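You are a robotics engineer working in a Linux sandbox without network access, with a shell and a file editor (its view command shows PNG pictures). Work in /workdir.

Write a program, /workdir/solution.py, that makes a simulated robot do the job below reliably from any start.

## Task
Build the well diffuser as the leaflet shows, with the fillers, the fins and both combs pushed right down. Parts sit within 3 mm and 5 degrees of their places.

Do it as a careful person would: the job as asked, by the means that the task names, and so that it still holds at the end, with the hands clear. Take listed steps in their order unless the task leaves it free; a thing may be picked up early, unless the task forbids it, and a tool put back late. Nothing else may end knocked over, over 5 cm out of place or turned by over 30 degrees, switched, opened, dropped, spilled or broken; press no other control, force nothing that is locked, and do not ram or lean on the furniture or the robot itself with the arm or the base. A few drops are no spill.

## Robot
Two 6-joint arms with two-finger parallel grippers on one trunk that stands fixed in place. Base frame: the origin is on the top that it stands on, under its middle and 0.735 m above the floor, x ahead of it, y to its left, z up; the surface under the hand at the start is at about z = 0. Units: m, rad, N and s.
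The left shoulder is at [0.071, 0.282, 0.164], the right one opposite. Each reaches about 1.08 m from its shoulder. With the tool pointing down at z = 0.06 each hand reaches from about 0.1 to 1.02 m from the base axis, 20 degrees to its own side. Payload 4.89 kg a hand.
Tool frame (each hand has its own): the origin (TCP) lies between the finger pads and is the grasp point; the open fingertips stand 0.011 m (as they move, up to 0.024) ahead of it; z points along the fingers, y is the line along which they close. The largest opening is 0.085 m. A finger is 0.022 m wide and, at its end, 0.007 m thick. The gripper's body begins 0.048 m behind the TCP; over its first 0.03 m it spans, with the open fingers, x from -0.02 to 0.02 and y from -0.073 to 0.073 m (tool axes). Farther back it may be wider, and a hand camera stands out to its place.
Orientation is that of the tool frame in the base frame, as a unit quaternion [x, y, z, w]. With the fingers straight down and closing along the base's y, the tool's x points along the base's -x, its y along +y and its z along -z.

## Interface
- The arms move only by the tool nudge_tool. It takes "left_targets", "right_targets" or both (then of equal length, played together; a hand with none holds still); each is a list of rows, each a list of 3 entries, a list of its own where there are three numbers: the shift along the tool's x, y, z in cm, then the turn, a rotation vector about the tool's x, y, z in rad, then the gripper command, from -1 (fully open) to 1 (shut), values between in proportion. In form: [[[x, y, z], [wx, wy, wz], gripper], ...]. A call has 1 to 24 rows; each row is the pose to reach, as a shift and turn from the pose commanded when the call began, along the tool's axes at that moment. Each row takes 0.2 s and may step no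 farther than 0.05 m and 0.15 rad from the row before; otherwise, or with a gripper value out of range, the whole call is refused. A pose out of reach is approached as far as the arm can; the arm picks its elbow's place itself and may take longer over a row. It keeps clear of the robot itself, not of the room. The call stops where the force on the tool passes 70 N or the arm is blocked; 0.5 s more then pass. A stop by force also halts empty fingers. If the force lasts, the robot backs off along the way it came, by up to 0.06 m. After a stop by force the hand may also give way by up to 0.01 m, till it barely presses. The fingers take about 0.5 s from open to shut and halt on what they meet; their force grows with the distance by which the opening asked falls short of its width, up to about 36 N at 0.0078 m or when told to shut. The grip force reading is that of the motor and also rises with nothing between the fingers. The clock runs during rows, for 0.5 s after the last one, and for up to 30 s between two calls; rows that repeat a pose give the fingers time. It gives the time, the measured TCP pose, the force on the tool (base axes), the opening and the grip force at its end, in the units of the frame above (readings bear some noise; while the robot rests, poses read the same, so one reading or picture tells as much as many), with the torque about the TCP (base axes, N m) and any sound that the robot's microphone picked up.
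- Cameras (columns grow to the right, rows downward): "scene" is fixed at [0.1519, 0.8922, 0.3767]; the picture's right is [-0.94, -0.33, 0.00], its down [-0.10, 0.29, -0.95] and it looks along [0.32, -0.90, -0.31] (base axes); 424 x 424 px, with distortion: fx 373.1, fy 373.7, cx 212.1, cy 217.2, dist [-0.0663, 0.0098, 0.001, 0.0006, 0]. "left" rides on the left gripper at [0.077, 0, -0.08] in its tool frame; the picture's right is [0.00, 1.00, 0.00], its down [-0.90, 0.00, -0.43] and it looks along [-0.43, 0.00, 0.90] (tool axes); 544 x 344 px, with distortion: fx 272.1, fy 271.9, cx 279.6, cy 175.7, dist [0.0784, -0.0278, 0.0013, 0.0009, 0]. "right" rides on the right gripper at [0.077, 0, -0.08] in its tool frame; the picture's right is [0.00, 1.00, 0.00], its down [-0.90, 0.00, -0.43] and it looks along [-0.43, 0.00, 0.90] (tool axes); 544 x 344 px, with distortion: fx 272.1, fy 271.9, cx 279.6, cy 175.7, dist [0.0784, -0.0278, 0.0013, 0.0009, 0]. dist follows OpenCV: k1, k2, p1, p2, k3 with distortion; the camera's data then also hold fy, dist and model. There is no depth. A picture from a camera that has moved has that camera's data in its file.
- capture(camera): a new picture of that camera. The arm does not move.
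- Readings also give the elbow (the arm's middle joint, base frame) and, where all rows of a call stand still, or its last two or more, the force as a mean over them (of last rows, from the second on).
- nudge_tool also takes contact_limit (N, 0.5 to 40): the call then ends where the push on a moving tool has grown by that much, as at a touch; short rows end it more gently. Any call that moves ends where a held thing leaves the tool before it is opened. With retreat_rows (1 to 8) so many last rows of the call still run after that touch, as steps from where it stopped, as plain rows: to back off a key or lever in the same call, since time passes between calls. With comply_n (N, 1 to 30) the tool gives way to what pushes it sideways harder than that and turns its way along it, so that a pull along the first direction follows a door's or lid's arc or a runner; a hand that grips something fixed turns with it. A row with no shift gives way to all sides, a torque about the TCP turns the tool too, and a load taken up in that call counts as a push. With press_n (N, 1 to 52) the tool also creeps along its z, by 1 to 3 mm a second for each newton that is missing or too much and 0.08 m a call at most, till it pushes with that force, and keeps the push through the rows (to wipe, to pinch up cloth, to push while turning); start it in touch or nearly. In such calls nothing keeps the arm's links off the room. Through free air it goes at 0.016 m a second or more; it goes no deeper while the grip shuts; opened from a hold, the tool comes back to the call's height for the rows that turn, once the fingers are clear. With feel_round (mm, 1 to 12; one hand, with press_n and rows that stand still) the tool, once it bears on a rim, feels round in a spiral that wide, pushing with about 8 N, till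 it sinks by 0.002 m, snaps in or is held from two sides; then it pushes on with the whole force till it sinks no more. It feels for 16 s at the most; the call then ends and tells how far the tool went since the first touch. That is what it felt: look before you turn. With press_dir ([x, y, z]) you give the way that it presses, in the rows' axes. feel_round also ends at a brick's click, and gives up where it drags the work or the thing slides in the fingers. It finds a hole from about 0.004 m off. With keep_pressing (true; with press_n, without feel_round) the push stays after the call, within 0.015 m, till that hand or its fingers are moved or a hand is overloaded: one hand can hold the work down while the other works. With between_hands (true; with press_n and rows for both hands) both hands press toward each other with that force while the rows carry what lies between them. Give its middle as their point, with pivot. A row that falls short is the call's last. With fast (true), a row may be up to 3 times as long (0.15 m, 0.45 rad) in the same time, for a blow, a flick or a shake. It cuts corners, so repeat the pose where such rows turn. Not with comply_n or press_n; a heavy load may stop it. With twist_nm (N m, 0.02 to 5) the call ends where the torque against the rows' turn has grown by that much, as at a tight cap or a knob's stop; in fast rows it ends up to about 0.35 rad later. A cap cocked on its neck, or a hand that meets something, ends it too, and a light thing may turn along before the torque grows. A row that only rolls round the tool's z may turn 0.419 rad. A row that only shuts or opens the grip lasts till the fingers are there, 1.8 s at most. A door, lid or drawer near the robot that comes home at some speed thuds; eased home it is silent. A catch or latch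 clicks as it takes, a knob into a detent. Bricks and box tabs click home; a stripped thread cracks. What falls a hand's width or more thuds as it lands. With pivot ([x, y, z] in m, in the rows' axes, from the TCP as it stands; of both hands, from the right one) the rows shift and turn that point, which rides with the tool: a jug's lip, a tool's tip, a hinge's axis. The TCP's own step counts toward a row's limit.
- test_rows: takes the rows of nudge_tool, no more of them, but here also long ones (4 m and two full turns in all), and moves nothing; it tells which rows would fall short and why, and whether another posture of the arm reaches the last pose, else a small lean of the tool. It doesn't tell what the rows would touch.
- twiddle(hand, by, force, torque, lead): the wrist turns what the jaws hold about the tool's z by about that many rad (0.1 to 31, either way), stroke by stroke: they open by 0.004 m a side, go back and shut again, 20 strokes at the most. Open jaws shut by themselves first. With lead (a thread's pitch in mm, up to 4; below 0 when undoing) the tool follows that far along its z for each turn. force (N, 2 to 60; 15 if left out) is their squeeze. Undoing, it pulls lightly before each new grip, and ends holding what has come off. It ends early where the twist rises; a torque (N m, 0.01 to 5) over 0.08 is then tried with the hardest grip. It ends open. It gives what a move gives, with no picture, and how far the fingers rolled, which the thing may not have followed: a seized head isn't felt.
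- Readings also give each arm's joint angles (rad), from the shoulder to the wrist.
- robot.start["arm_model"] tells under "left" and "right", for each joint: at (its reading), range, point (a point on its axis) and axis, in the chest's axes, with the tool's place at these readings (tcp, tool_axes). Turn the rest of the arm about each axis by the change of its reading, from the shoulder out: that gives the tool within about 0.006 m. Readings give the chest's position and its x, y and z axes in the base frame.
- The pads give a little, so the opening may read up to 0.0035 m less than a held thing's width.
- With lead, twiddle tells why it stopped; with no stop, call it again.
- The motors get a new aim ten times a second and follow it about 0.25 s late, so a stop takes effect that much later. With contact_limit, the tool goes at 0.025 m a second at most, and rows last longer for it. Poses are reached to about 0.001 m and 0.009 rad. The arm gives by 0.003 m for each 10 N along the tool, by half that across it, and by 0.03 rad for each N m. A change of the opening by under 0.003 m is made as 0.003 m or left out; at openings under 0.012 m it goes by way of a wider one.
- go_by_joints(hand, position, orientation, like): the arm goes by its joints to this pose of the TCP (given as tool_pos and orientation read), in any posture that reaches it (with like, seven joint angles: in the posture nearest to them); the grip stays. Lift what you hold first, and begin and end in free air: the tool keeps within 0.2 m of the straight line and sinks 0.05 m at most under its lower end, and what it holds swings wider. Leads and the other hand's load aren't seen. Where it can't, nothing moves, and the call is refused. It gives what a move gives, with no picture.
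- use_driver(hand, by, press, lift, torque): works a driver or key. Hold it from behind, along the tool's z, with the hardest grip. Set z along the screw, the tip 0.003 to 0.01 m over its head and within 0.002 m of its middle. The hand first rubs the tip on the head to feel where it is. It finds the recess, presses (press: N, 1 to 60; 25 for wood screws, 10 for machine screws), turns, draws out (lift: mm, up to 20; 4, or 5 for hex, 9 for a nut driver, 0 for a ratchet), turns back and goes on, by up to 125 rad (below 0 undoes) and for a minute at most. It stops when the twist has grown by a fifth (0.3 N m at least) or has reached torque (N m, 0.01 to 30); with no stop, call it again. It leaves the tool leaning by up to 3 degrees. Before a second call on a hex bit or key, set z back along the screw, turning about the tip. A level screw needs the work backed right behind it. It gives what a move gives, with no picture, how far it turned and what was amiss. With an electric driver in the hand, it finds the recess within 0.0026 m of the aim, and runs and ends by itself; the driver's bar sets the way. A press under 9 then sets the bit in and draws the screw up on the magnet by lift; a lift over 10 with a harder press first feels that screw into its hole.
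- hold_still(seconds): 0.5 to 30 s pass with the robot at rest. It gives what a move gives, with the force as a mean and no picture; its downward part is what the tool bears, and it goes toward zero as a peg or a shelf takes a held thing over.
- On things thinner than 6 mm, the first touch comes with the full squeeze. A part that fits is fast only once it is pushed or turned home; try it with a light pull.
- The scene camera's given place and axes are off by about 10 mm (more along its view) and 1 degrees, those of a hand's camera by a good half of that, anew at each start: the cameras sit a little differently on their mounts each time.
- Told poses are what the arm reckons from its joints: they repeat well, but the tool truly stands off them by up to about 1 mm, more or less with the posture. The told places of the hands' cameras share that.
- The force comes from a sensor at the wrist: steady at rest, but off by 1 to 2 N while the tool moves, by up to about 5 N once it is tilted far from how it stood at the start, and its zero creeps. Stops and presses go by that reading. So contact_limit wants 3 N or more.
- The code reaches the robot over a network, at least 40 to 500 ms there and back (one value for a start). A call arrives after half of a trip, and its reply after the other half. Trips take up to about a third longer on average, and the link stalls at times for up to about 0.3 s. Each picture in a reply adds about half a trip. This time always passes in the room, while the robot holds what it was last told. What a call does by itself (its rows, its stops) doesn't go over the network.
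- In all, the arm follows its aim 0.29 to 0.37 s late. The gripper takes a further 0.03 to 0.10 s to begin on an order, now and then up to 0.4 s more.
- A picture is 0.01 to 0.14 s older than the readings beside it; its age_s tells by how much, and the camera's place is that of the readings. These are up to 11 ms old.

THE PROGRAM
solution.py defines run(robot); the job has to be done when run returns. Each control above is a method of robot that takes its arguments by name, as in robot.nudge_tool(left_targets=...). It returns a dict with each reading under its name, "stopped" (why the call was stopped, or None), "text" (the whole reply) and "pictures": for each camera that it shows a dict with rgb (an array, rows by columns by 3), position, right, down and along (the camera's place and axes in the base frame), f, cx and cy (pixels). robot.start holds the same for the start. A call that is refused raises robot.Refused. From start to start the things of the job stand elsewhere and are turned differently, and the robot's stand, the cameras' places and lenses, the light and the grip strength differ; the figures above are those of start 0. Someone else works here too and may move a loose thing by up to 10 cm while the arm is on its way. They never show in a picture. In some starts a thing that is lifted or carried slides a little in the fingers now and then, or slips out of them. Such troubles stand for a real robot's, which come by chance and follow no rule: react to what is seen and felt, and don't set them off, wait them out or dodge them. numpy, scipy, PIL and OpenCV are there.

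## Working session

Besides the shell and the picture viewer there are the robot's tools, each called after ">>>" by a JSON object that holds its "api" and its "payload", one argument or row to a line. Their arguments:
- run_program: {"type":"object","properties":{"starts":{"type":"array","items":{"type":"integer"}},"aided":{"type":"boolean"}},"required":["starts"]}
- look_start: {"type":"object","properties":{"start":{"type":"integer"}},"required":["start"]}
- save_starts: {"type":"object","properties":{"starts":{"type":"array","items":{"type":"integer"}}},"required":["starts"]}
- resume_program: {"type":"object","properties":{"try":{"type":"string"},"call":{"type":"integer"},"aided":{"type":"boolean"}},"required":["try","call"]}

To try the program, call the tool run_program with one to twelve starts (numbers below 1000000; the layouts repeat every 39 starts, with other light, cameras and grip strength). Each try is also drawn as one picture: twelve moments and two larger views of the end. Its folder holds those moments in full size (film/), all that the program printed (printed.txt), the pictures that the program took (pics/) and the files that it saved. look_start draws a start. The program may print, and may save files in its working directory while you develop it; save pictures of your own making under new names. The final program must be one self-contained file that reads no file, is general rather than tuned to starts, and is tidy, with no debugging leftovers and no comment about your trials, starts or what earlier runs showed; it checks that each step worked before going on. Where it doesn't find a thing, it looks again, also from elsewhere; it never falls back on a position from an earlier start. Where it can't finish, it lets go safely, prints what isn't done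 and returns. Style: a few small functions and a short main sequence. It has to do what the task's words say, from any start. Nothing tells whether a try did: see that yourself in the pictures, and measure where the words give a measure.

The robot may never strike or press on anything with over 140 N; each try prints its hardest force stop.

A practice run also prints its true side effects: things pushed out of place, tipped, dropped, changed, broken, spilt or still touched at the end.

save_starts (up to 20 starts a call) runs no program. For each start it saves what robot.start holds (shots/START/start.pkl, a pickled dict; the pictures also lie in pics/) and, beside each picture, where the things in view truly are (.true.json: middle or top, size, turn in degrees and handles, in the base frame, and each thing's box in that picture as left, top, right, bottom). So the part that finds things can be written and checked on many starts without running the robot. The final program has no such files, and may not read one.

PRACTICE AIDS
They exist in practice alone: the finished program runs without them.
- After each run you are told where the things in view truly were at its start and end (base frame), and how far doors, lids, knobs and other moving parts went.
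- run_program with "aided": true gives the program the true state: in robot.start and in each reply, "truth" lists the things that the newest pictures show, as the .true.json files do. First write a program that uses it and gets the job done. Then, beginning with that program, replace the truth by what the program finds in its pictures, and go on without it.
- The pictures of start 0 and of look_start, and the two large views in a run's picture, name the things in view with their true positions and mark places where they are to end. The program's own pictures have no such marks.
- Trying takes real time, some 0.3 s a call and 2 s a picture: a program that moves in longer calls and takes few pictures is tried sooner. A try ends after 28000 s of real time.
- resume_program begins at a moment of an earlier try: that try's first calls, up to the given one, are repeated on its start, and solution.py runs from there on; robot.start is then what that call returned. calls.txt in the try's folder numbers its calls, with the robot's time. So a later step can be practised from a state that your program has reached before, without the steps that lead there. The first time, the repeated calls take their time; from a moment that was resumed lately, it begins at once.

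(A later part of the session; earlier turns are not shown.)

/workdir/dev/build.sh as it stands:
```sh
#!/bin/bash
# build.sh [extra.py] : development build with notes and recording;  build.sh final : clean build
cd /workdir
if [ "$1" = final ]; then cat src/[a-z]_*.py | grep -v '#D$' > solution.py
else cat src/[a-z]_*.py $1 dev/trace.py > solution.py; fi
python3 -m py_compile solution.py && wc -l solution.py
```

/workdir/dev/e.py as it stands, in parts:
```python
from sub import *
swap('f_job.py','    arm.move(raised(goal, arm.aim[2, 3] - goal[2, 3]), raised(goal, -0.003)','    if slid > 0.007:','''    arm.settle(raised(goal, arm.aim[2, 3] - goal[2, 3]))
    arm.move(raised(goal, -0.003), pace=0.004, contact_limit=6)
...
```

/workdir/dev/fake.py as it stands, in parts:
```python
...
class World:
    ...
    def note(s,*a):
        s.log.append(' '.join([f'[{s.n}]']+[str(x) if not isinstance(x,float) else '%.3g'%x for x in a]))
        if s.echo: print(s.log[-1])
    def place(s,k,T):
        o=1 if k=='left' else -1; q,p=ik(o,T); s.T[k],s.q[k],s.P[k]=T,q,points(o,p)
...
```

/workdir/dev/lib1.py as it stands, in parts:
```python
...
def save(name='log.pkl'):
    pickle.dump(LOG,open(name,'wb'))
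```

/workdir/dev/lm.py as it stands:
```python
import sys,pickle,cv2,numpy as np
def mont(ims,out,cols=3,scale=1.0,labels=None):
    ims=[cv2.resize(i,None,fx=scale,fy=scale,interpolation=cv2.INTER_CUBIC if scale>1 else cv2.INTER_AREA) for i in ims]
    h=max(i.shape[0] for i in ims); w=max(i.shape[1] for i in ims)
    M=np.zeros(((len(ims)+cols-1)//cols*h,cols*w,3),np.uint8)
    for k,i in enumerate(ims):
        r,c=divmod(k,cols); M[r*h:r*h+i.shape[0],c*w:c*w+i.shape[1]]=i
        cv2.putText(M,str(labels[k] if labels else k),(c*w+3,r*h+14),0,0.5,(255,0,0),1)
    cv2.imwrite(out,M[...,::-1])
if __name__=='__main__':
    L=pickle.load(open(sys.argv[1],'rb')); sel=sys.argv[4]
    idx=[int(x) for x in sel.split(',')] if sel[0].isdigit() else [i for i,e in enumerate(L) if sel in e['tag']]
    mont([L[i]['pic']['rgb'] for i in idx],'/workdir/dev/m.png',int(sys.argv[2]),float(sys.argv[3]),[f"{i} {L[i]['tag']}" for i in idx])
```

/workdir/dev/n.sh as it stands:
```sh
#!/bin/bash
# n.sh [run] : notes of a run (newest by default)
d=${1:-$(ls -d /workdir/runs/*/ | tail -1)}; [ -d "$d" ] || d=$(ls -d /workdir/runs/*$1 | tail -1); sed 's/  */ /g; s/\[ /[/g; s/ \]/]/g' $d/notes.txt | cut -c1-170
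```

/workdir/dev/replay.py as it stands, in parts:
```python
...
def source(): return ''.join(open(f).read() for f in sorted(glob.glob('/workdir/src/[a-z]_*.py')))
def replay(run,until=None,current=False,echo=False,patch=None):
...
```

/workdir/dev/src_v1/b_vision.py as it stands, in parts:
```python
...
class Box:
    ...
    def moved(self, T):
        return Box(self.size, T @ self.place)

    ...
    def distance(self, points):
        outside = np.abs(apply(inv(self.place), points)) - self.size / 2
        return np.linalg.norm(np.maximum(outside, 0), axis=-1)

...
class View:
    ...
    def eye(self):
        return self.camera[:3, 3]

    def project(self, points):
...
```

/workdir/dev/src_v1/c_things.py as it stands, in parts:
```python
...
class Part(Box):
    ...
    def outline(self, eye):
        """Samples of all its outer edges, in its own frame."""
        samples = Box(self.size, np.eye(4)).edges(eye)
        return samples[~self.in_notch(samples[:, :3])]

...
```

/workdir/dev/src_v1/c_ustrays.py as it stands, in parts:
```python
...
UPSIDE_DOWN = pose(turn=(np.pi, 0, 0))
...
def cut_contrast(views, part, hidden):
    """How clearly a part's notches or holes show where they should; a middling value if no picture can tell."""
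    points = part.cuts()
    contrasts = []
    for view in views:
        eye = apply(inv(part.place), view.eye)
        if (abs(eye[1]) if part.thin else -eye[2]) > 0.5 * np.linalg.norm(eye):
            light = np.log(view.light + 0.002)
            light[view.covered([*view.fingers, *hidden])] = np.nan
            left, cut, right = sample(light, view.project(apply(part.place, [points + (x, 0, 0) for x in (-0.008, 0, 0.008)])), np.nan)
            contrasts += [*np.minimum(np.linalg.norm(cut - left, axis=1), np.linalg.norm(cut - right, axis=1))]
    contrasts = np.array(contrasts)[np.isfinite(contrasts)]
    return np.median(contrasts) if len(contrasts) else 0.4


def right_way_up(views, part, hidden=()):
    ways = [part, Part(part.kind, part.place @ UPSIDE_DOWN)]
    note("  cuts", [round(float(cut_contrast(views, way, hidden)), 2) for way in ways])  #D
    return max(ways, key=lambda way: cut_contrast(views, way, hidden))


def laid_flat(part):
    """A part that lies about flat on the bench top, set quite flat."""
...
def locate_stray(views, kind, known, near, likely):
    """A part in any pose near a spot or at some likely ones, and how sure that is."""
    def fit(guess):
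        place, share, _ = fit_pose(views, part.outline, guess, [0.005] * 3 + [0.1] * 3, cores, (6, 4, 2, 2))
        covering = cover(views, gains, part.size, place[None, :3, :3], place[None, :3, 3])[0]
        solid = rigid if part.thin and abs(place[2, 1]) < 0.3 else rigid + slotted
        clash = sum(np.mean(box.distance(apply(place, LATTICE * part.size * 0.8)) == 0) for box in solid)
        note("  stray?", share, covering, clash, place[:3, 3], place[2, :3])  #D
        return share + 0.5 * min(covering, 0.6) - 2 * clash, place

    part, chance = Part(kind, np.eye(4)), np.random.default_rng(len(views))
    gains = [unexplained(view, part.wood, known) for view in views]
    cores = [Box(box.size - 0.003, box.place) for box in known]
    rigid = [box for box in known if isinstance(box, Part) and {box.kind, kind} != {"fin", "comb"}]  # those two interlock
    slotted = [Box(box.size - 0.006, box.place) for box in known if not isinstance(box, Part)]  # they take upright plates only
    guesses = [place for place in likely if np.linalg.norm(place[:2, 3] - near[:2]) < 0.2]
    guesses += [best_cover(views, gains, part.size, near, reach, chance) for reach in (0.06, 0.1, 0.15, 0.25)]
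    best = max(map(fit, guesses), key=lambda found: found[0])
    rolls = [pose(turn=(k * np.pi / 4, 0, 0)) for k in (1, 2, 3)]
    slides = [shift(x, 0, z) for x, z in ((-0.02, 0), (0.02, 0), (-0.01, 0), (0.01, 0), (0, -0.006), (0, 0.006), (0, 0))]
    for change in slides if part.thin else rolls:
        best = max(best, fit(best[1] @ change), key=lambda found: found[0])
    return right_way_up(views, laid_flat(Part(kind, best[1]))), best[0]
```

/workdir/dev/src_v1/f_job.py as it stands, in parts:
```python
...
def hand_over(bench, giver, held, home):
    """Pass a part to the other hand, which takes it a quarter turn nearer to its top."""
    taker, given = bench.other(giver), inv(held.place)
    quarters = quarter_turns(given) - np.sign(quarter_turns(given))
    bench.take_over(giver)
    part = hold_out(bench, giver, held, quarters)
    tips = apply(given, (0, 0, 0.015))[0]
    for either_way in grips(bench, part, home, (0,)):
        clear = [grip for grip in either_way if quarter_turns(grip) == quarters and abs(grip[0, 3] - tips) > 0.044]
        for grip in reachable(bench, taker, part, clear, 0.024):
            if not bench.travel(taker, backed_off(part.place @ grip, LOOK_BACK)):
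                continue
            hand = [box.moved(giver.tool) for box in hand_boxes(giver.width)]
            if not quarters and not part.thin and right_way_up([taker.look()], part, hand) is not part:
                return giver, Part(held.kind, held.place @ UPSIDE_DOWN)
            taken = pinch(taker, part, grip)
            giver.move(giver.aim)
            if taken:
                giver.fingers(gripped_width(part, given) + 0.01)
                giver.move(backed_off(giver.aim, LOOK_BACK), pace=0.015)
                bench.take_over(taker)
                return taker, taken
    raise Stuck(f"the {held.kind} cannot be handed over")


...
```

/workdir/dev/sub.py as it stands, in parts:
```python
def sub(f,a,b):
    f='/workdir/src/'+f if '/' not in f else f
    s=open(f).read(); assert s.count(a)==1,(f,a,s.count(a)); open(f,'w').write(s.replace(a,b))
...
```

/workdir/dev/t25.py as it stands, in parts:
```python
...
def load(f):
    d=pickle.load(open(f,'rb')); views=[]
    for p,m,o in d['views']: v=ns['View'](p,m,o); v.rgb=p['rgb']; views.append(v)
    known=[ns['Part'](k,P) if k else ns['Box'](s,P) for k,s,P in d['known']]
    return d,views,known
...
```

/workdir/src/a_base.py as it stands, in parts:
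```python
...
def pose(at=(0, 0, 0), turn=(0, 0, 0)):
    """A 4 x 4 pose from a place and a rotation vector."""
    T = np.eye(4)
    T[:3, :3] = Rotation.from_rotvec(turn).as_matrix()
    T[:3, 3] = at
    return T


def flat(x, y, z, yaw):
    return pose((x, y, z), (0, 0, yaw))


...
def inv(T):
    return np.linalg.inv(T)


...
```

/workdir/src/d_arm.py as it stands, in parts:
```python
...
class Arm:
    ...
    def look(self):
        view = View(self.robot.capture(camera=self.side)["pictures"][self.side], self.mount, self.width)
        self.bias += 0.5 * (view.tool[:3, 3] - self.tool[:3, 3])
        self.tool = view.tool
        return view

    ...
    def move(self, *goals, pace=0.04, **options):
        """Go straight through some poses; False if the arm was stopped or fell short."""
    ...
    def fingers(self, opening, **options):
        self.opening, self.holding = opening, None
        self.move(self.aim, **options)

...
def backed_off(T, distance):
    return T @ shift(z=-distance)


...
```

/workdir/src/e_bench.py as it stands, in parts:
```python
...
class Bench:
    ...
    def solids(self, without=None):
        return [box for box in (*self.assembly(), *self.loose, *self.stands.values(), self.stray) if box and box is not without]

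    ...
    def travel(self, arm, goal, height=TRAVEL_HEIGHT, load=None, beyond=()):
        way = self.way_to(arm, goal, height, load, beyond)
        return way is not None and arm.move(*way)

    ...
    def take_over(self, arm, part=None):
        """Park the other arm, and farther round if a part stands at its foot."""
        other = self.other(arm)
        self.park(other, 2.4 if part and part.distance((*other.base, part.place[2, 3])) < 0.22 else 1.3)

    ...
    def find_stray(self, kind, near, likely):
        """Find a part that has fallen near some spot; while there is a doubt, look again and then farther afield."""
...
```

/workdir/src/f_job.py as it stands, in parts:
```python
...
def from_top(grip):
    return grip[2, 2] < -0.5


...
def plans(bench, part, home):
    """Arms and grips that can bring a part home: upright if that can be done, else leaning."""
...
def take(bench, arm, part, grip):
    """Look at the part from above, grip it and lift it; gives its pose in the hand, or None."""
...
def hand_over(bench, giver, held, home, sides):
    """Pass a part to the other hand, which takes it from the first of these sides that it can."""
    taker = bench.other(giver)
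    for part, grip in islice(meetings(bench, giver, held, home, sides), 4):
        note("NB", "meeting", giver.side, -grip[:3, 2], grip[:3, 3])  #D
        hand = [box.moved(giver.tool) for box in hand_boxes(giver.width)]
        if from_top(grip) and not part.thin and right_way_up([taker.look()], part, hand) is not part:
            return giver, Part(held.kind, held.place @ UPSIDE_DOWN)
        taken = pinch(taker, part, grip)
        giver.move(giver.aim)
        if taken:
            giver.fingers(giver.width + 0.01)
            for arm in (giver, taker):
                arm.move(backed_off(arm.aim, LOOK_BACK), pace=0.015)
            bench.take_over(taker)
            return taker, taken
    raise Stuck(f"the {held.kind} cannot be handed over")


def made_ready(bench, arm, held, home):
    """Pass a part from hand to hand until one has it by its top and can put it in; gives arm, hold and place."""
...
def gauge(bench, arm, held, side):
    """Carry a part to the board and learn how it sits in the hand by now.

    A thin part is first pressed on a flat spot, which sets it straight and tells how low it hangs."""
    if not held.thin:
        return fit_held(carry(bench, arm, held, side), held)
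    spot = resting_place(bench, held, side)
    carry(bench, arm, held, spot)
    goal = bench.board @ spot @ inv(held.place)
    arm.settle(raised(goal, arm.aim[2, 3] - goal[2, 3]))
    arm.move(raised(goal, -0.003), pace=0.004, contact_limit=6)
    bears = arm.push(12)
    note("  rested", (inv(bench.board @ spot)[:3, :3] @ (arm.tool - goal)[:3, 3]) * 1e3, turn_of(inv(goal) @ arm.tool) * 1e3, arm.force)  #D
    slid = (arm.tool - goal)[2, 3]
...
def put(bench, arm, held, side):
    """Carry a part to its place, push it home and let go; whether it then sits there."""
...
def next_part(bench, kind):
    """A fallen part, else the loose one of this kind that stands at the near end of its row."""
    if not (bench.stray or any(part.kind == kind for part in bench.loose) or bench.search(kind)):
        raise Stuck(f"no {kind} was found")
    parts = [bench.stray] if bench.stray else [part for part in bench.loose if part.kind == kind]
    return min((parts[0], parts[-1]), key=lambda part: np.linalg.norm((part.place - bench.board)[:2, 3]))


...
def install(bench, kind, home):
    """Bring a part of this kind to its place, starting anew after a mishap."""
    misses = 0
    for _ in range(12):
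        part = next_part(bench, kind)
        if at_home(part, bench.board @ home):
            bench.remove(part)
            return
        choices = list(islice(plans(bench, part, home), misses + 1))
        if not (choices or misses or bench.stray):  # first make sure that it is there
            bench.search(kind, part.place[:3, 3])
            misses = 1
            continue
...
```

View /workdir/runs/075_start58/film.png

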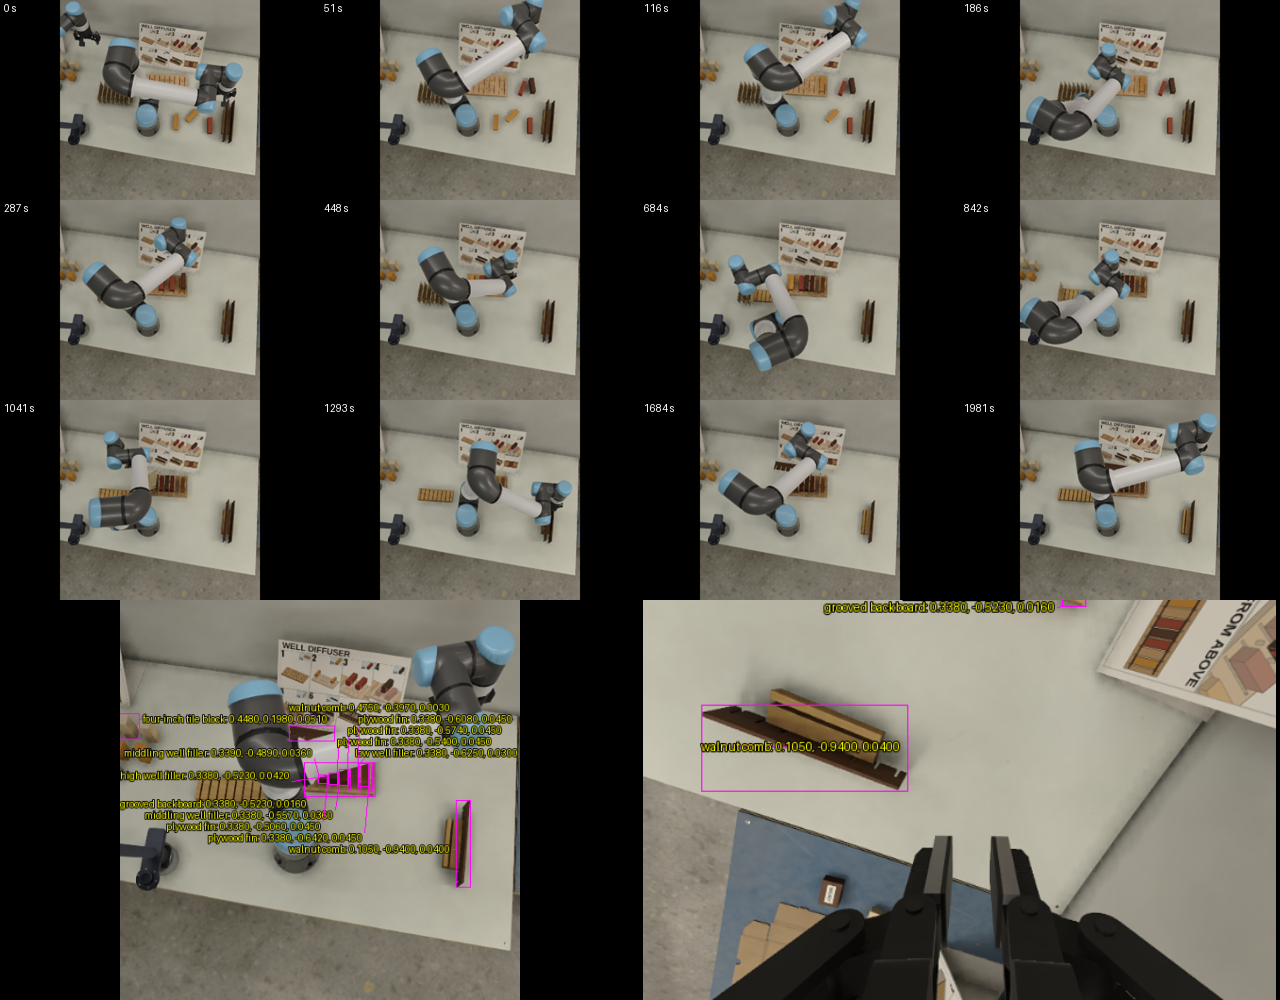

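```bash
cd /workdir; sed -n '1203,1208p' runs/075_start58/calls.txt | cut -c1-250; dev/n.sh 075_start58 | awk -F'[][]' '$2>=1195 && $2<=1210'; grep -a -A2 "drag" runs/0[5-7]*/notes.txt | grep -a "drag\|push" | sed 's/  */ /g' | cut -c6-150 | head -30; python3 - <<'E'
import json
for s in (19,0,5,12):
  for c in ['scene','left','right']:
    for t in json.load(open(f'/workdir/shots/{s}/pics/000_{c}.true.json'))['things']:
        if not any(k in t['name'] for k in ('fin','comb','filler','board')): print(s,c,t['name'],t['centre'],t['size'],t['yaw'])
E
```

```text
1203 1866.5 s nudge_tool
1204 1871.8 s nudge_tool
1205 1872.9 s nudge_tool
1206 1874.9 s nudge_tool
1207 1875.2 s test_rows
1208 1879.0 s nudge_tool
[1203] drag [17.6 88.3 0.] [0. 0. 1.] [1.1 -0.2 -0.2] [0.8 0.6 1.6]
[1205] push 4.1 -> [-1.5 -1.2 4.] [0.1 0.1 0.]
075_start12/notes.txt:[438] drag [-88.3 17.6 0. ] [-0.042 0.319 0.947] [0.6 0. 3.9] [0.4 0.2 1.6]
075_start12/notes.txt-[440] push 1.5 -> [ 0.9 -0.4 3.2] [ 0. 0. -0.1]
075_start12/notes.txt:[473] drag [-83.1 34.4 0. ] [-0.029 0.223 0.974] [-0.7 -0.7 -5. ] [ 0.9 -0.7 1.4]
075_start12/notes.txt-[475] push 5 -> [ 1.2 -1. 3.6] [-1.1 0.9 0.2]
075_start30/notes.txt:[379] drag [90. 0. 0.] [0.002 0.005 1. ] [-0.416 -0.539 0.568] [ 0.3 -0.9 1.4]
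075_start30/notes.txt-[381] push 0 -> [ 0.3 -0.5 -0.1] [ 0.1 -0.1 -0.9]
075_start30/notes.txt:[924] drag [74.8 50. 0. ] [ 0.309 -0.245 0.919] [0.3 1.6 1.4] [-0.6 -1. 1. ]
075_start30/notes.txt-[926] push 5 -> [-1.6 -1.3 3.1] [0.5 0.2 0. ]
075_start58/notes.txt:[929] drag [34.4 83.1 0. ] [-0.429 0.031 0.903] [-0.1 0. 6.8] [-0.5 0.9 0. ]
075_start58/notes.txt-[931] push 1.3 -> [-0.8 0.5 1.2] [ 0. 0. -0.1]
075_start58/notes.txt:[954] drag [34.4 83.1 0. ] [-0.044 0.031 0.999] [0.333 0.473 0.03 ] [0.5 0.9 0.7]
075_start58/notes.txt-[956] push 3.6 -> [-2.3 -0.6 3.2] [0. 0. 0.]
075_start58/notes.txt:[980] drag [34.4 83.1 0. ] [-0.029 0.027 0.999] [ 0.7 -1. 0.1] [0.8 0.7 0.7]
075_start58/notes.txt-[982] push 5 -> [-0.9 -1.8 3.7] [ 0.2 0.7 -0.1]
075_start58/notes.txt:[1006] drag [17.6 88.3 0. ] [-0.159 0.018 0.987] [0.2 1. 3.7] [0.6 0.9 1. ]
075_start58/notes.txt-[1008] push 4.1 -> [-0.9 -1.6 3.9] [0. 0. 0.]
075_start58/notes.txt:[1035] drag [17.6 88.3 0. ] [-0.18 0.02 0.983] [-0. -0.5 4. ] [0.5 0.7 1.1]
075_start58/notes.txt-[1037] push 4.5 -> [-0.5 -1.6 4. ] [0. 0. 0.]
075_start58/notes.txt:[1203] drag [17.6 88.3 0. ] [0. 0. 1.] [ 1.1 -0.2 -0.2] [0.8 0.6 1.6]
075_start58/notes.txt-[1205] push 4.1 -> [-1.5 -1.2 4. ] [0.1 0.1 0. ]
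5 scene leaflet [0.667, 0.054, 0.133] [0.42, 0.193, 0.265] -97.0
5 left leaflet [0.667, 0.054, 0.133] [0.42, 0.193, 0.265] -97.0
5 right leaflet [0.667, 0.054, 0.133] [0.42, 0.193, 0.265] -97.0
```

```bash
cd /workdir/dev; python3 g.py 075 | grep -v TEXT | cut -c1-125 | awk '/^075/{p=($1!~/start(19|58)$/)} p' | grep -v INJ | head -120
```

```text
075_start12 takes 21 ends>=0.68 seat [1.03 1.2  1.7  0.81 0.91] board>=0.67 inhand  arms rlrrrrrrllllllllllrrl 
     [62] DROPPED low filler [0.218 0.01 0.074]
     [92] stray 1.2 [ 0.141 -0.008 0.012] [ 0. 0. -1.]
     [189] DROPPED middling filler [ 0.329 -0.029 0.12 ]
     [215] stray 1.22 [ 0.373 -0.074 0.029] [0.172 0.271 0.947]
     [294] DROPPED high filler [ 0.354 -0.068 0.165]
     [320] stray 1.15 [ 0.371 -0.107 0.024] [ 0. -0. 1.]
     [405] DROPPED fin [0.262 0.085 0.195]
     [431] stray 1.09 [0.298 0.117 0.013] [-0.01 0.947 0.322]
     [438] drag [-88.3 17.6 0. ] [-0.042 0.319 0.947] [0.6 0. 3.9] [0.4 0.2 1.6]
     [466] stray 1.04 [0.264 0.124 0.008] [-0.006 0.974 0.225]
     [473] drag [-83.1 34.4 0. ] [-0.029 0.223 0.974] [-0.7 -0.7 -5. ] [ 0.9 -0.7 1.4]
     [501] stray 1.11 [0.182 0.158 0.002] [ 0. 1. -0.]
     [719] DROPPED fin [0.345 0.185 0.196]
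     [745] stray 0.993 [0.342 0.218 0.028] [ 0. -1. 0.002]
     [978] DROPPED comb [0.239 0.081 0.178]
     [1008] stray 0.346 [0.321 0.083 0.054] [ 0.006 -0.464 -0.886]
     [1033] stray 0.975 [0.306 0.093 0.05 ] [ 0.004 -0.002 1. ]
075_start179 takes 18 ends>=0.65 seat [0.95 1.6  1.6  0.82 0.84] board>=0.60 inhand  arms lrrrlrlllllllllrll 
     [130] DROPPED middling filler [0.297 0.136 0.105]
     [159] stray 0.941 [0.299 0.134 0.05 ] [ 0.007 -0.002 1. ]
     [473] DROPPED fin [0.437 0.438 0.111]
     [496] stray 0.894 [0.45 0.439 0.046] [-0. -0. 1.]
     [657] DROPPED comb [0.288 0.054 0.175]
     [687] stray 0.906 [0.283 0.053 0.05 ] [0.001 0.005 1. ]
075_start3 takes 19 ends>=0.59 seat [0.94 1.7  0.79 0.8  0.88] board>=0.70 inhand  arms rrrrrrrrllllllllrrr 
     [82] DROPPED low filler [ 0.132 -0.082 0.099]
     [108] stray 1.16 [ 0.118 -0.093 0.012] [-0. 0. 1.]
     [163] DROPPED low filler [0.225 0.198 0.058]
     [192] stray 0.989 [0.196 0.202 0.029] [-0.009 -0.007 1. ]
     [211] DROPPED middling filler [0.186 0.065 0.077]
     [241] stray 0.94 [0.186 0.066 0.036] [-0. -0.048 0.999]
     [274] felt False off [-0. 0.5 -1.4] [-2.2 2.2 2.3]
     [294] DROPPED high filler [ 0.261 -0.006 0.166]
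     [320] stray 1.12 [ 0.309 -0.079 0.024] [0. 0. 1.]
     [787] fed False left 33.1
     [847] DROPPED comb [ 0.187 -0.119 0.203]
     [873] stray 0.865 [ 0.287 -0.122 0.032] [ 0. -0. 1.]
075_start30 takes 20 ends>=0.70 seat [1.9  2.8  1.8  0.79 0.9 ] board>=0.72 inhand  arms rrlrrlrlrllllllllrrr 
     [66] DROPPED low filler [ 0.187 -0.07 0.055]
     [92] stray 1.24 [ 0.187 -0.069 0.012] [-0. -0. 1.]
     [107] DROPPED low filler [0.213 0.015 0.062]
     [137] stray 1.03 [0.211 0.014 0.03 ] [-0.003 -0.035 0.999]
     [174] DROPPED middling filler [ 0.406 -0.035 0.113]
     [200] stray 1.28 [ 0.45 -0.021 0.015] [-0. 1. -0.]
     [239] DROPPED middling filler [0.252 0.083 0.093]
     [265] stray 1.12 [0.26 0.046 0.033] [-0.012 -1. -0.004]
     [317] DROPPED middling filler [0.219 0.15 0.126]
     [347] stray 0.924 [0.231 0.043 0.037] [ 0.007 -0.016 1. ]
     [372] stray 0.963 [0.232 0.043 0.037] [0.002 0.005 1. ]
     [379] drag [90. 0. 0.] [0.002 0.005 1. ] [-0.416 -0.539 0.568] [ 0.3 -0.9 1.4]
     [407] stray 0.873 [0.257 0.043 0.037] [-0.015 -0.001 1. ]
     [891] DROPPED comb [ 0.2 -0.069 0.203]
     [917] stray 1.19 [ 0.263 -0.077 0.014] [ 0.002 -0.919 0.394]
     [924] drag [74.8 50. 0. ] [ 0.309 -0.245 0.919] [0.3 1.6 1.4] [-0.6 -1. 1. ]
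     [952] stray 1.22 [ 0.292 -0.063 0.003] [-0. -1. 0.]
```

```bash
cd /workdir/dev; cat > e1.py <<'E'
from sub import *
sub('c_ustrays.py','''        if (abs(eye[1]) if part.thin else -eye[2]) > 0.5 * np.linalg.norm(eye):''','''        if (abs(eye[1]) / 0.3 if part.thin else -eye[2] / 0.5) > np.linalg.norm(eye):''')
sub('c_ustrays.py','''def right_way_up(views, part, hidden=()):
    ways = [part, Part(part.kind, part.place @ UPSIDE_DOWN)]
    note("  cuts", [round(float(cut_contrast(views, way, hidden)), 2) for way in ways])  #D
    return max(ways, key=lambda way: cut_contrast(views, way, hidden))
''','''def right_way_up(views, part, hidden=()):
    """The part as it is, or turned over if its cuts show clearly better that way."""
    turned = Part(part.kind, part.place @ UPSIDE_DOWN)
    note("  cuts", [round(float(cut_contrast(views, way, hidden)), 2) for way in (part, turned)])  #D
    return turned if cut_contrast(views, turned, hidden) > 1.3 * cut_contrast(views, part, hidden) + 0.03 else part
''')
sub('c_ustrays.py','''    return right_way_up(views, laid_flat(Part(kind, best[1]))), best[0]''','''    score, place = best
    return right_way_up(views, laid_flat(Part(kind, place if place[2, 2] > 0 else place @ UPSIDE_DOWN))), score''')
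sub('f_job.py','''        if from_top(grip) and not part.thin and right_way_up([taker.look()], part, hand) is not part:''','''        if right_way_up([taker.look()], part, hand) is not part:''')
sub('f_job.py','''    for _ in range(12):
        part = next_part''','''    for _ in range(20):
        part = next_part''')
E
python3 e1.py; ls strays | head -5; ls strays | wc -l; head -30 st.py; cat resume.py
```

```text
031_start0_123.pkl
031_start0_158.pkl
031_start0_193.pkl
031_start0_228.pkl
031_start0_307.pkl
80
"""collect the stray searches of runs into st.pkl"""
from replay import *
import sys
D=pickle.load(open('st.pkl','rb')) if os.path.exists('st.pkl') else {}
for run in sys.argv[1:]:
    C=calls(run)[1]
    def patch(ns):
        f=ns['locate_stray']
        def g(views,kind,known,near,likely):
            n=ns['R'].i
            T={tuple(t['centre']):t for v in views for t in C[v.call-1][2].get('truth',[]) if kind in t['name'].replace(' well','')}
            T=[t for t in T.values() if not any(getattr(b,'kind','')==kind and np.linalg.norm(b.place[:3,3]-t['centre'])<0.006 for b in known)]
            D[run,n]=dict(views=[(list(C[v.call-1][2]['pictures'].values())[0],v.mount) for v in views],kind=kind,known=[(getattr(b,'kind',None),b.size,b.place) for b in known],near=near,likely=likely,true=T)
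            return f(views,kind,known,near,likely)
        ns['locate_stray']=g
    replay(run,patch=patch)
pickle.dump(D,open('st.pkl','wb')); print(len(D))
"""resume.py run call extra.py : build solution.py whose resumed(robot) gives the bench as it was at that call"""
import sys,subprocess
from replay import *
run,call,extra=sys.argv[1],int(sys.argv[2]),sys.argv[3]
ns=replay(run,until=call); b=ns['bench']
def pack(x):
    if isinstance(x,np.ndarray): return f'np.array({x.tolist()})'
    if isinstance(x,ns['Part']): return f'Part({x.kind!r},{pack(x.place)})'
    if isinstance(x,ns['Box']): return f'Box({pack(x.size)},{pack(x.place)})'
    if isinstance(x,(list,tuple)): return '['+','.join(map(pack,x))+']'
    if isinstance(x,dict): return '{'+','.join(f'{k!r}:{pack(v)}' for k,v in x.items())+'}'
    if isinstance(x,np.generic): return repr(x.item())
    return repr(x)
st=calls(run)[0]
src='\n\ndef resumed(robot):\n    start=robot.start; robot.start=dict(start,arm_model=%s)\n    bench=Bench(robot)\n'%pack({s:{'point':[list(st['arm_model'][s]['point'][0])]} for s in ('left','right')})
src+='    bench.__dict__.update(%s)\n'%pack({k:v for k,v in b.__dict__.items() if k!='arms'})
for i,a in enumerate(b.arms): src+='    bench.arms[%d].__dict__.update(%s)\n'%(i,pack({k:v for k,v in a.__dict__.items() if k!='robot'}))
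src+='    return bench\n'
open('/tmp/extra.py','w').write(src+open(extra).read())
subprocess.run(['/workdir/dev/build.sh','/tmp/extra.py'])
```

```bash
cd /workdir/dev; cat > e1.py <<'E'
from sub import *
sub('f_job.py','''            return giver, Part(held.kind, held.place @ UPSIDE_DOWN)''','''            bench.take_over(giver)
            return giver, Part(held.kind, held.place @ UPSIDE_DOWN)''')
E
python3 e1.py; cat replay.py | head -70; cat trace.py | head -50
```

```text
"""replay(run, source=None): feed a run's recorded replies to the program; returns its namespace and bench"""
import pickle,glob,numpy as np,sys,os
from lm import mont
np.set_printoptions(precision=2,suppress=True,linewidth=200)
class End(BaseException): pass
def rundir(run): return sorted(glob.glob(f'/workdir/runs/*{run}'))[-1] if run else sorted(glob.glob('/workdir/runs/*'))[-1]
def calls(run):
    st,C=pickle.load(open(rundir(run)+'/calls.pkl','rb'))
    for l in open(rundir(run)+'/notes.txt'):
        if 'INJECTED' in l: r=C[int(l[1:l.index(']')])-1][2]; r['stopped']=r['text']='the held thing left the tool'
    return st,C
def source(): return ''.join(open(f).read() for f in sorted(glob.glob('/workdir/src/[a-z]_*.py')))
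def replay(run,until=None,current=False,echo=False,patch=None):
    st,C=calls(run); ns={}
    src=source() if current else open(rundir(run)+'/solution.py').read().split('import pickle as _pk')[0].split('# practice only')[0]
    exec(compile(src,'sol','exec'),ns)
    class R:
        start=st; i=0
        class Refused(Exception): pass
        def __getattr__(s,name):
            def call(**kw):
                if R.i>=(until or len(C)): raise End()
                n,k,r=C[R.i]; R.i+=1
                if n!=name: print('diverged at',R.i,n,name); raise End()
                if isinstance(r,tuple): raise R.Refused(r[1])
                return r
            return call
    ns['note']=(lambda *a:print(f'[{R.i}]',*a)) if echo else (lambda *a:None)
    ns['R']=R; ns['leans']=ns['true_stray']=ns['truth']=lambda *a:None; ns['_CALLS']=[(0,0,{'text':''})]
    V=ns['View'].__init__
    def init(s,p,*a): V(s,p,*a); s.rgb=p['rgb']; s.call=R.i; ns['views'][R.i]=s
    ns['views']={}; ns['View'].__init__=init
    B=ns['Bench'].__init__
    def binit(s,*a): B(s,*a); ns['bench']=s
    ns['Bench'].__init__=binit
    if patch: patch(ns)
    try: ns['run'](R())
    except End as e:
        tb=sys.exc_info()[2]; ns['frames']={}
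        while tb: ns['frames'][tb.tb_frame.f_code.co_name]=dict(tb.tb_frame.f_locals); tb=tb.tb_next
    return ns
def tests(run,a,b):
    for i,(n,kw,r) in enumerate(calls(run)[1],1):
        if a<=i<=b:
            s=list(kw)[0][:1]
            if n=='test_rows': print(i,s,len(list(kw.values())[0]),r['text'][27:170] if isinstance(r,dict) else r)
            elif n=='nudge_tool': print(i,s,'move',r[list(kw)[0][:-8]+'_tool_pos'],r['stopped'] or '')
def pics(run,idx,cols=3,scale=1):
    C=calls(run)[1]; P=[(i,list(C[i-1][2]['pictures'].values())[0]['rgb']) for i in idx if C[i-1][0]=='capture']
    mont([p for _,p in P],'/workdir/dev/m.png',cols,scale,[i for i,_ in P])


import pickle as _pk, zlib as _z, traceback as _tb
_run = run
_CALLS = []; _NOTES = []; _ECHO = False
def note(*a):
    def f(x):
        if isinstance(x, np.ndarray): return np.array2string(x, precision=3 if np.abs(x).max() < 1.0 and x.size<4 else 1, suppress_small=True)
        if isinstance(x, (float, np.floating)): return '%.3g' % x
        return str(x)
    _NOTES.append(' '.join(['[%d]' % len(_CALLS), *map(f, a)]))
    if _ECHO: print(_NOTES[-1])
def truth(arm, held):
    T = [t for t in _CALLS[-1][2].get('truth', []) if held.kind.split()[-1] in t['name']]
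    if T:
        t = min(T, key=lambda t: np.linalg.norm(t['centre'] - arm.tool[:3, 3])); P = arm.tool @ held.place
        note('true in hand', apply(inv(P), t['centre']) * 1e3, 'tilt', t['tilt'])
def leans(arm):
    note('leans', [t['tilt'] for t in _CALLS[-1][2].get('truth', []) if t['name'] == 'plywood fin' and t['tilt']])
class _Proxy:
    def __init__(self, robot): self._r = robot; self.start = robot.start; self.Refused = robot.Refused
    def __getattr__(self, name):
        def call(**kw):
            try: r = getattr(self._r, name)(**kw)
            except self.Refused as e:
                _CALLS.append((name, kw, ('refused', str(e)))); note('REFUSED', name, str(e)[:150]); raise
            _CALLS.append((name, kw, r))
            t = r.get('text', '')
            for line in t.split('\n'):
                if any(w in line for w in ('sound', 'thud', 'click', 'left the', 'slipped', 'heard')): note('TEXT', line[:200])
            return r
        return call
def run(robot):
    try: _run(_Proxy(robot))
    except Exception: print(_tb.format_exc())
    finally: open('notes.txt', 'w').write('\n'.join(_NOTES) + '\n'); _pk.dump((robot.start, _CALLS), open('calls.pkl', 'wb'))
def true_stray(part):
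    T = [t for c in _CALLS[-8:] if isinstance(c[2], dict) for t in c[2].get('truth', []) if part.kind in t['name'].replace(' well', '')]
    if T:
        t = min(T, key=lambda t: np.linalg.norm(t['centre'] - part.place[:3, 3]))
        note('true stray off', (t['centre'] - part.place[:3, 3]) * 1e3, 'tilt', t['tilt'], 'mine %.0f' % np.degrees(np.arccos(np.clip(part.place[2, 2], -1, 1))), t['foot_top_z'])
```

```bash
cd /workdir/dev; export OMP_NUM_THREADS=1 OPENBLAS_NUM_THREADS=1; cat > t45.py <<'E'
from replay import *
import sys
new={}; exec(source(),new); new['note']=lambda *a:None
for run in sys.argv[1:]:
    def patch(ns):
        f=ns['right_way_up']
        def g(views,part,hidden=()):
            r=f(views,part,hidden)
            if part.thin:
                ways=[new['Part'](part.kind,P) for P in (r.place,r.place@new['UPSIDE_DOWN'])]
                print(run,ns['R'].i,part.kind,r.place[2,:3],[round(float(ns['cut_contrast'](views,w,hidden)),2) for w in ways],'new',[round(float(new['cut_contrast'](views,w,hidden)),2) for w in ways],flush=True)
            return r
        ns['right_way_up']=g
    replay(run,patch=patch)
E
(timeout 550 python3 t45.py 075_start19 075_start179 > /tmp/a.txt 2>&1 &  timeout 550 python3 t45.py 075_start3 075_start12 >/tmp/b.txt 2>&1; wait); cat /tmp/a.txt /tmp/b.txt
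```

```text
075_start19 772 comb [-0.  0.  1.] [0.4, 0.4] new [0.52, 0.19]
075_start19 868 comb [-0.  0. -1.] [0.4, 0.4] new [0.1, 0.28]
075_start19 893 comb [-0.  0. -1.] [0.4, 0.4] new [0.1, 1.26]
Not finished: a comb does not go in. Still to go in: comb
075_start179 496 fin [-0. -0.  1.] [2.55, 0.08] new [2.55, 0.08]
075_start179 687 comb [0.   0.01 1.  ] [0.4, 0.4] new [1.48, 0.33]
075_start3 873 comb [ 0. -0.  1.] [0.4, 0.4] new [0.22, 0.07]
075_start12 431 fin [-0.01  0.95  0.32] [3.06, 0.02] new [3.06, 0.02]
075_start12 466 fin [-0.01  0.97  0.22] [3.12, 0.03] new [3.12, 0.03]
075_start12 501 fin [ 0.  1. -0.] [1.0, 0.02] new [1.0, 0.02]
075_start12 745 fin [ 0. -1.  0.] [1.87, 0.02] new [1.87, 0.02]
075_start12 1008 comb [ 0.01 -0.46 -0.89] [0.32, 0.04] new [0.3, 0.06]
075_start12 1033 comb [ 0. -0.  1.] [0.4, 0.4] new [0.77, 0.05]
```

```bash
cd /workdir/dev; cat > /tmp/tip.py <<'E'


# practice only: tip parts over
_install = install
def install(bench, kind, home):
    n = len(bench.fitted)
    if n in (1, 2, 4, 7, 14):
        part = next_part(bench, kind)
        for arm, grip in islice(plans(bench, part, home), 1):
            held = take(bench, arm, part, grip)
            if held:
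                rng = np.random.default_rng(n + int(abs(bench.board[0, 3]) * 1e5))
                done = False
                for _ in range(300):
                    at = np.array([rng.uniform(0.2, 0.42), part.place[1, 3] + rng.uniform(-0.3, 0.3), 0.02])
                    if min(b.distance(at) for b in bench.solids()) < 0.06 + part.size[0] / 2: continue
                    goal = flat(*at[:2], 0.085, rng.uniform(-3, 3)) @ pose(turn=(rng.choice([-1, 1]) * 0.95, 0, 0)) @ inv(held.place)
                    try:
                        if bench.travel(arm, goal, load=held):
                            arm.fingers(0.06); note("TIPPED"); arm.move(backed_off(arm.aim, 0.05)); done = True
                    except Dropped: done = True
                    if done: break
                if done: bench.find_stray(kind, at, [])
                else: return put(bench, *made_ready(bench, arm, held, home))
    _install(bench, kind, home)
E
./build.sh /tmp/tip.py
```

```text
1768 solution.py
```

>>> {"api": "run_program", "payload": {
  "starts": [97,136,62]
}}

```text
start 97: the program ran to its end; ended at 1581 s after 1378 calls; force stops 0; side effects: none; picture: runs/076_start97/film.png
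truly, at the start (base frame, m): grooved backboard middle [0.344, -0.523, 0.016], turned 90.0 degrees; low well filler middle [0.087, -0.595, 0.012], turned -90.0 degrees; low well filler middle [0.137, -0.697, 0.012], turned -131.0 degrees; middling well filler middle [0.076, -0.807, 0.018], turned -90.0 degrees; middling well filler middle [0.33, -0.761, 0.018], turned -107.0 degrees; high well filler middle [0.349, -0.825, 0.024], turned -82.0 degrees; plywood fin middle [0.247, -0.091, 0.045], turned 0.0 degrees; plywood fin middle [0.247, -0.119, 0.045], turned 0.0 degrees; plywood fin middle [0.247, -0.147, 0.045], turned 0.0 degrees; plywood fin middle [0.247, -0.175, 0.045], turned 0.0 degrees; plywood fin middle [0.246, -0.203, 0.045], turned 0.0 degrees; plywood fin middle [0.246, -0.231, 0.045], turned 0.0 degrees; plywood fin middle [0.246, -0.259, 0.045], turned 0.0 degrees; plywood fin middle [0.246, -0.287, 0.045], turned 0.0 degrees; walnut comb middle [0.109, -0.905, 0.04], turned -7.0 degrees; walnut comb middle [0.105, -0.941, 0.04], turned -7.0 degrees
truly, at the end (base frame, m): grooved backboard middle [0.339, -0.523, 0.016], turned 90.0 degrees; low well filler middle [0.339, -0.421, 0.03], turned -90.0 degrees; low well filler middle [0.34, -0.624, 0.03], turned 90.0 degrees; middling well filler middle [0.339, -0.489, 0.036], turned 90.0 degrees; middling well filler middle [0.339, -0.556, 0.036], turned 90.0 degrees; high well filler middle [0.339, -0.523, 0.042], turned 90.0 degrees; plywood fin middle [0.339, -0.404, 0.045], turned 0.0 degrees; plywood fin middle [0.339, -0.438, 0.045], turned 0.0 degrees; plywood fin middle [0.339, -0.472, 0.045], turned 0.0 degrees; plywood fin middle [0.339, -0.506, 0.045], turned 0.0 degrees; plywood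 fin middle [0.339, -0.54, 0.045], turned 0.0 degrees; plywood fin middle [0.34, -0.574, 0.045], turned 0.0 degrees; plywood fin middle [0.34, -0.608, 0.045], turned 0.0 degrees; plywood fin middle [0.34, -0.642, 0.045], turned 0.0 degrees; walnut comb middle [0.393, -0.523, 0.05], turned 90.0 degrees; walnut comb middle [0.285, -0.522, 0.05], turned -90.0 degrees

start 136: the program ran to its end; ended at 1370 s after 1004 calls; force stops 0; side effects: none; picture: runs/076_start136/film.png
truly, at the start (base frame, m): grooved backboard middle [0.344, -0.523, 0.016], turned 90.0 degrees; low well filler middle [0.087, -0.595, 0.012], turned -90.0 degrees; low well filler middle [0.137, -0.697, 0.012], turned -131.0 degrees; middling well filler middle [0.076, -0.807, 0.018], turned -90.0 degrees; middling well filler middle [0.33, -0.761, 0.018], turned -107.0 degrees; high well filler middle [0.349, -0.825, 0.024], turned -82.0 degrees; plywood fin middle [0.247, -0.091, 0.045], turned 0.0 degrees; plywood fin middle [0.247, -0.119, 0.045], turned 0.0 degrees; plywood fin middle [0.247, -0.147, 0.045], turned 0.0 degrees; plywood fin middle [0.247, -0.175, 0.045], turned 0.0 degrees; plywood fin middle [0.246, -0.203, 0.045], turned 0.0 degrees; plywood fin middle [0.246, -0.231, 0.045], turned 0.0 degrees; plywood fin middle [0.246, -0.259, 0.045], turned 0.0 degrees; plywood fin middle [0.246, -0.287, 0.045], turned 0.0 degrees; walnut comb middle [0.109, -0.905, 0.04], turned -7.0 degrees; walnut comb middle [0.105, -0.941, 0.04], turned -7.0 degrees
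truly, at the end (base frame, m): grooved backboard middle [0.341, -0.523, 0.016], turned 90.0 degrees; low well filler middle [0.342, -0.624, 0.03], turned -90.0 degrees; low well filler middle [0.34, -0.421, 0.03], turned 90.0 degrees; middling well filler middle [0.341, -0.489, 0.036], turned 90.0 degrees; middling well filler middle [0.341, -0.556, 0.036], turned -90.0 degrees; high well filler middle [0.341, -0.523, 0.042], turned 90.0 degrees; plywood fin middle [0.34, -0.404, 0.045], turned 0.0 degrees; plywood fin middle [0.341, -0.438, 0.045], turned 0.0 degrees; plywood fin middle [0.341, -0.472, 0.045], turned 0.0 degrees; plywood fin middle [0.341, -0.506, 0.045], turned 0.0 degrees; plywood fin middle [0.341, -0.54, 0.045], turned 0.0 degrees; plywood fin middle [0.341, -0.574, 0.045], turned 0.0 degrees; plywood fin middle [0.342, -0.608, 0.045], turned 0.0 degrees; plywood fin middle [0.342, -0.642, 0.045], turned 0.0 degrees; walnut comb middle [0.395, -0.522, 0.05], turned 90.0 degrees; walnut comb middle [0.287, -0.523, 0.05], turned 90.0 degrees

start 62: the program ran to its end; ended at 561 s after 355 calls; force stops 0; side effects: none; picture: runs/076_start62/film.png
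truly, at the start (base frame, m): grooved backboard middle [0.266, 0.123, 0.016], turned -166.0 degrees; low well filler middle [0.244, -0.029, 0.012], turned 98.0 degrees; low well filler middle [0.291, -0.143, 0.012], turned -81.0 degrees; middling well filler middle [0.318, -0.225, 0.018], turned -106.0 degrees; middling well filler middle [0.391, -0.076, 0.018], turned -13.0 degrees; high well filler middle [0.43, -0.205, 0.024], turned 26.0 degrees; plywood fin middle [0.448, 0.496, 0.045], turned 3.0 degrees; plywood fin middle [0.45, 0.468, 0.045], turned 3.0 degrees; plywood fin middle [0.451, 0.44, 0.045], turned 3.0 degrees; plywood fin middle [0.453, 0.412, 0.045], turned 3.0 degrees; plywood fin middle [0.455, 0.384, 0.045], turned 3.0 degrees; plywood fin middle [0.457, 0.356, 0.045], turned 3.0 degrees; plywood fin middle [0.458, 0.328, 0.045], turned 3.0 degrees; plywood fin middle [0.46, 0.301, 0.045], turned 3.0 degrees; walnut comb middle [0.293, -0.33, 0.04], turned -19.0 degrees; walnut comb middle [0.282, -0.364, 0.04], turned -19.0 degrees
truly, at the end (base frame, m): grooved backboard middle [0.266, 0.125, 0.016], turned -166.0 degrees; low well filler middle [0.167, 0.1, 0.03], turned 14.0 degrees; low well filler middle [0.365, 0.149, 0.03], turned -166.0 degrees; middling well filler middle [0.3, 0.132, 0.036], turned 14.0 degrees; middling well filler middle [0.233, 0.117, 0.036], turned 13.0 degrees; high well filler middle [0.269, 0.11, 0.056], turned -166.0 degrees; plywood fin middle [0.458, 0.328, 0.045], turned 3.0 degrees; plywood fin middle [0.46, 0.301, 0.045], turned 3.0 degrees; walnut comb middle [0.293, -0.33, 0.04], turned -19.0 degrees; walnut comb middle [0.282, -0.364, 0.04], turned -19.0 degrees; three-inch tile block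 middle [0.457, 0.727, 0.038], turned -101.0 degrees; leaflet middle [0.553, -0.945, 0.133], turned -97.0 degrees; maple sample middle [0.339, -0.694, 0.008], turned -102.0 degrees; four-inch tile block middle [0.536, 0.717, 0.051], turned -91.0 degrees
Not finished: a high filler does not go in. Still to go in: high filler, fin, fin, fin, fin, fin, fin, fin, fin, comb, comb
```

```bash
cd /workdir/dev; for r in 97 136; do echo start $r; ./n.sh 076_start$r | grep -E "TIPPED|meeting|DROPPED|pinch False|fed False|felt|drag|stray [0-9]|move ended" | cut -c1-70 | paste - - - ; done; ./n.sh 076_start62 | awk -F'[][]' '$2>=250' | grep -v "stray?" | head -70
```

```text
start 97
[416] drag [88.3 17.6 0.] [0. -0. 1.] [-0.138 -0.507 -0.351] [-0.8 0.1	[443] stray 1.22 [0.141 -0.53 0.012] [0. 0. 1.]	[498] TIPPED
[520] stray 1.15 [0.4 -1. 0.] [0. 1. 0.]	[549] NB meeting right [-1. -0. 0.] [-0.053 -0. 0.]	[564] NB meeting left [-0. -0. 1.] [0.03 0. 0.021]
[572] NB meeting left [-0. -0. 1.] [0.03 0. 0.021]	[636] TIPPED	[662] stray 1.2 [0.433 -0.913 0.015] [-0. -1. -0.]
[694] NB meeting right [-1. -0. 0.] [-0.053 0. 0.]	[710] NB meeting left [-0. -0. 1.] [0.03 0. 0.037]	[850] TIPPED
[876] stray 1.09 [0.39 0.004 0.002] [0. 1. 0.]	[887] NB meeting right [1. -0. 0.] [0.069 -0. 0.]	[904] NB meeting left [-0. -0. 1.] [-0.016 0. 0.041]
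[1259] TIPPED	[1285] stray 1.06 [0.3 -1.1 0.] [-0. -1. -0.]	[1300] NB meeting right [1. -0. 0.] [0.137 0. 0.]
[1318] NB meeting left [-0. -0. 1.] [-0.068 0. 0.036]		
start 136
[152] TIPPED	[177] stray 1.13 [0.4 -1.1 0.] [0. -0. 1.]	[242] TIPPED
[268] stray 1.16 [0.349 -0.906 0.015] [0. -1. 0.]	[298] NB meeting right [-1. -0. 0.] [-0.053 0. 0.]	[313] NB meeting left [-0. -0. 1.] [0.03 0. 0.037]
[454] TIPPED	[480] stray 1.15 [0.416 0.018 0.002] [0. -1. 0.]	[485] move ended False [1.4 -4. 13.5]
[485] pinch False [-1.3 3. -43.7] [-3.7 -2.1 27.3]	[486] move ended False [1.4 -4. 13.4]	[512] stray 1.16 [0.416 0.018 0.002] [-0. -1. 0.]
[528] NB meeting right [1. -0. 0.] [0.069 0. 0.]	[546] NB meeting left [-0. -0. 1.] [-0.016 0. 0.041]	[887] TIPPED
[909] stray 1.18 [0.4 -1.1 0.] [-0. -1. -0.]	[923] NB meeting right [1. -0. 0.] [0.137 0. 0.]	[942] NB meeting left [-0. -0. 1.] [-0.068 0. 0.036]
[251] pinch True [-0.665 0.618 0.786] [0.2 -1.2 0.3]
[252] gripped 0.0283
[256] TIPPED
[282] cuts [0.4, 0.4]
[282] stray 1.19 [0.385 -0.239 0.015] [0. -1. 0.]
[283] == high filler right at [0.385 -0.239 0.015] grip [0. -1. 0.] [0.034 -0.015 -0.]
[287] pinch True [-0.431 -0.443 0.877] [0.1 -0.1 -0.4]
[288] gripped 0.048
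[300] NB meeting right [-0. -0. 1.] [-0.03 0. 0.037]
[301] cuts [0.4, 0.11]
[304] pinch True [-0.158 0.316 0.036] [1.5 1.7 -1.9]
[305] gripped 0.0283
[316] board 0.92 outline 0 [-0.021 0.345] 1.04
[316] held 1 change [-9.8 -0.1 -1.6] 4.51
[320] lowered True off [-0. 0.2 12.7] [-0.4 1.1 0.8]
[322] push 5 -> [1.3 -0.6 2.6] [-0.2 0. 0.]
[322] felt False off [-0.7 0.3 12.7] [1.3 -0.6 2.6]
[324] board 0.93 outline 0 [-0.038 0.082] -0.181
[324] held 1 change [-6.9 0. -0.7] -32.7
[329] lowered True off [0.1 -0.2 12.6] [-0.3 0.5 0.8]
[331] push 7.8 -> [-0.2 0.4 0.6] [0. 0.1 0.]
[331] felt False off [-0.2 1.2 11.3] [-0.2 0.4 0.6]
[333] board 0.96 outline 0 [0.172 -0.071] -0.113
[333] held 1 change [-1.6 0. 0.] -31.7
[338] lowered True off [0.8 -0.2 12.8] [-0.8 0.7 0.8]
[340] push 5.9 -> [0.4 1.5 2.7] [-0.5 -0.4 0.1]
[340] felt False off [-2.7 2. 9.2] [0.4 1.5 2.7]
[342] board 0.94 outline 1 [0.2 1.2] -0.89
[342] held 1 change [-0.7 -0. 2.4] -16.1
[347] lowered True off [-0.3 -0.4 12.6] [-0.8 0.1 1.3]
[349] push 5.8 -> [0.5 -0.5 2.8] [-0.8 0.3 0.1]
[349] felt False off [-1.6 -0.3 12.9] [0.5 -0.5 2.8]
```

```bash
cd /workdir/dev; export OMP_NUM_THREADS=1 OPENBLAS_NUM_THREADS=1; cat > t46.py <<'E'
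from replay import *
import cv2
ims=[]
def patch(ns):
    f=ns['fit_held']
    def g(view,held):
        r=f(view,held)
        if held.kind=='high filler':
            im=cv2.resize(view.rgb,None,fx=2,fy=2,interpolation=cv2.INTER_CUBIC)
            for h,c in((held,(255,255,0)),(r,(0,255,255))):
                p=h.moved(view.tool); s=p.outline(ns['apply'](np.linalg.inv(p.place),view.eye))
                for u,v in view.project(ns['apply'](p.place,s[:,:3])): cv2.circle(im,(int(2*u),int(2*v)),1,c,-1)
            ims.append(im[150:,300:820]); print(ns['R'].i,held.place[:3,3],r.place[:3,3])
        return r
    ns['fit_held']=g
replay('076_start62',until=334,patch=patch)
from PIL import Image
Image.fromarray(np.hstack(ims[:2])).save('m.png')
E
python3 t46.py
```

```text
diverged at 85 nudge_tool test_rowsTraceback (most recent call last):
  File "/workdir/dev/t46.py", line 18, in <module>
    Image.fromarray(np.hstack(ims[:2])).save('m.png')
                    ~~~~~~~~~^^^^^^^^^
    return _nx.concatenate(arrs, 1, dtype=dtype, casting=casting)
           ~~~~~~~~~~~~~~~^^^^^^^^^^^^^^^^^^^^^^^^^^^^^^^^^^^^^^^
ValueError: need at least one array to concatenate
```

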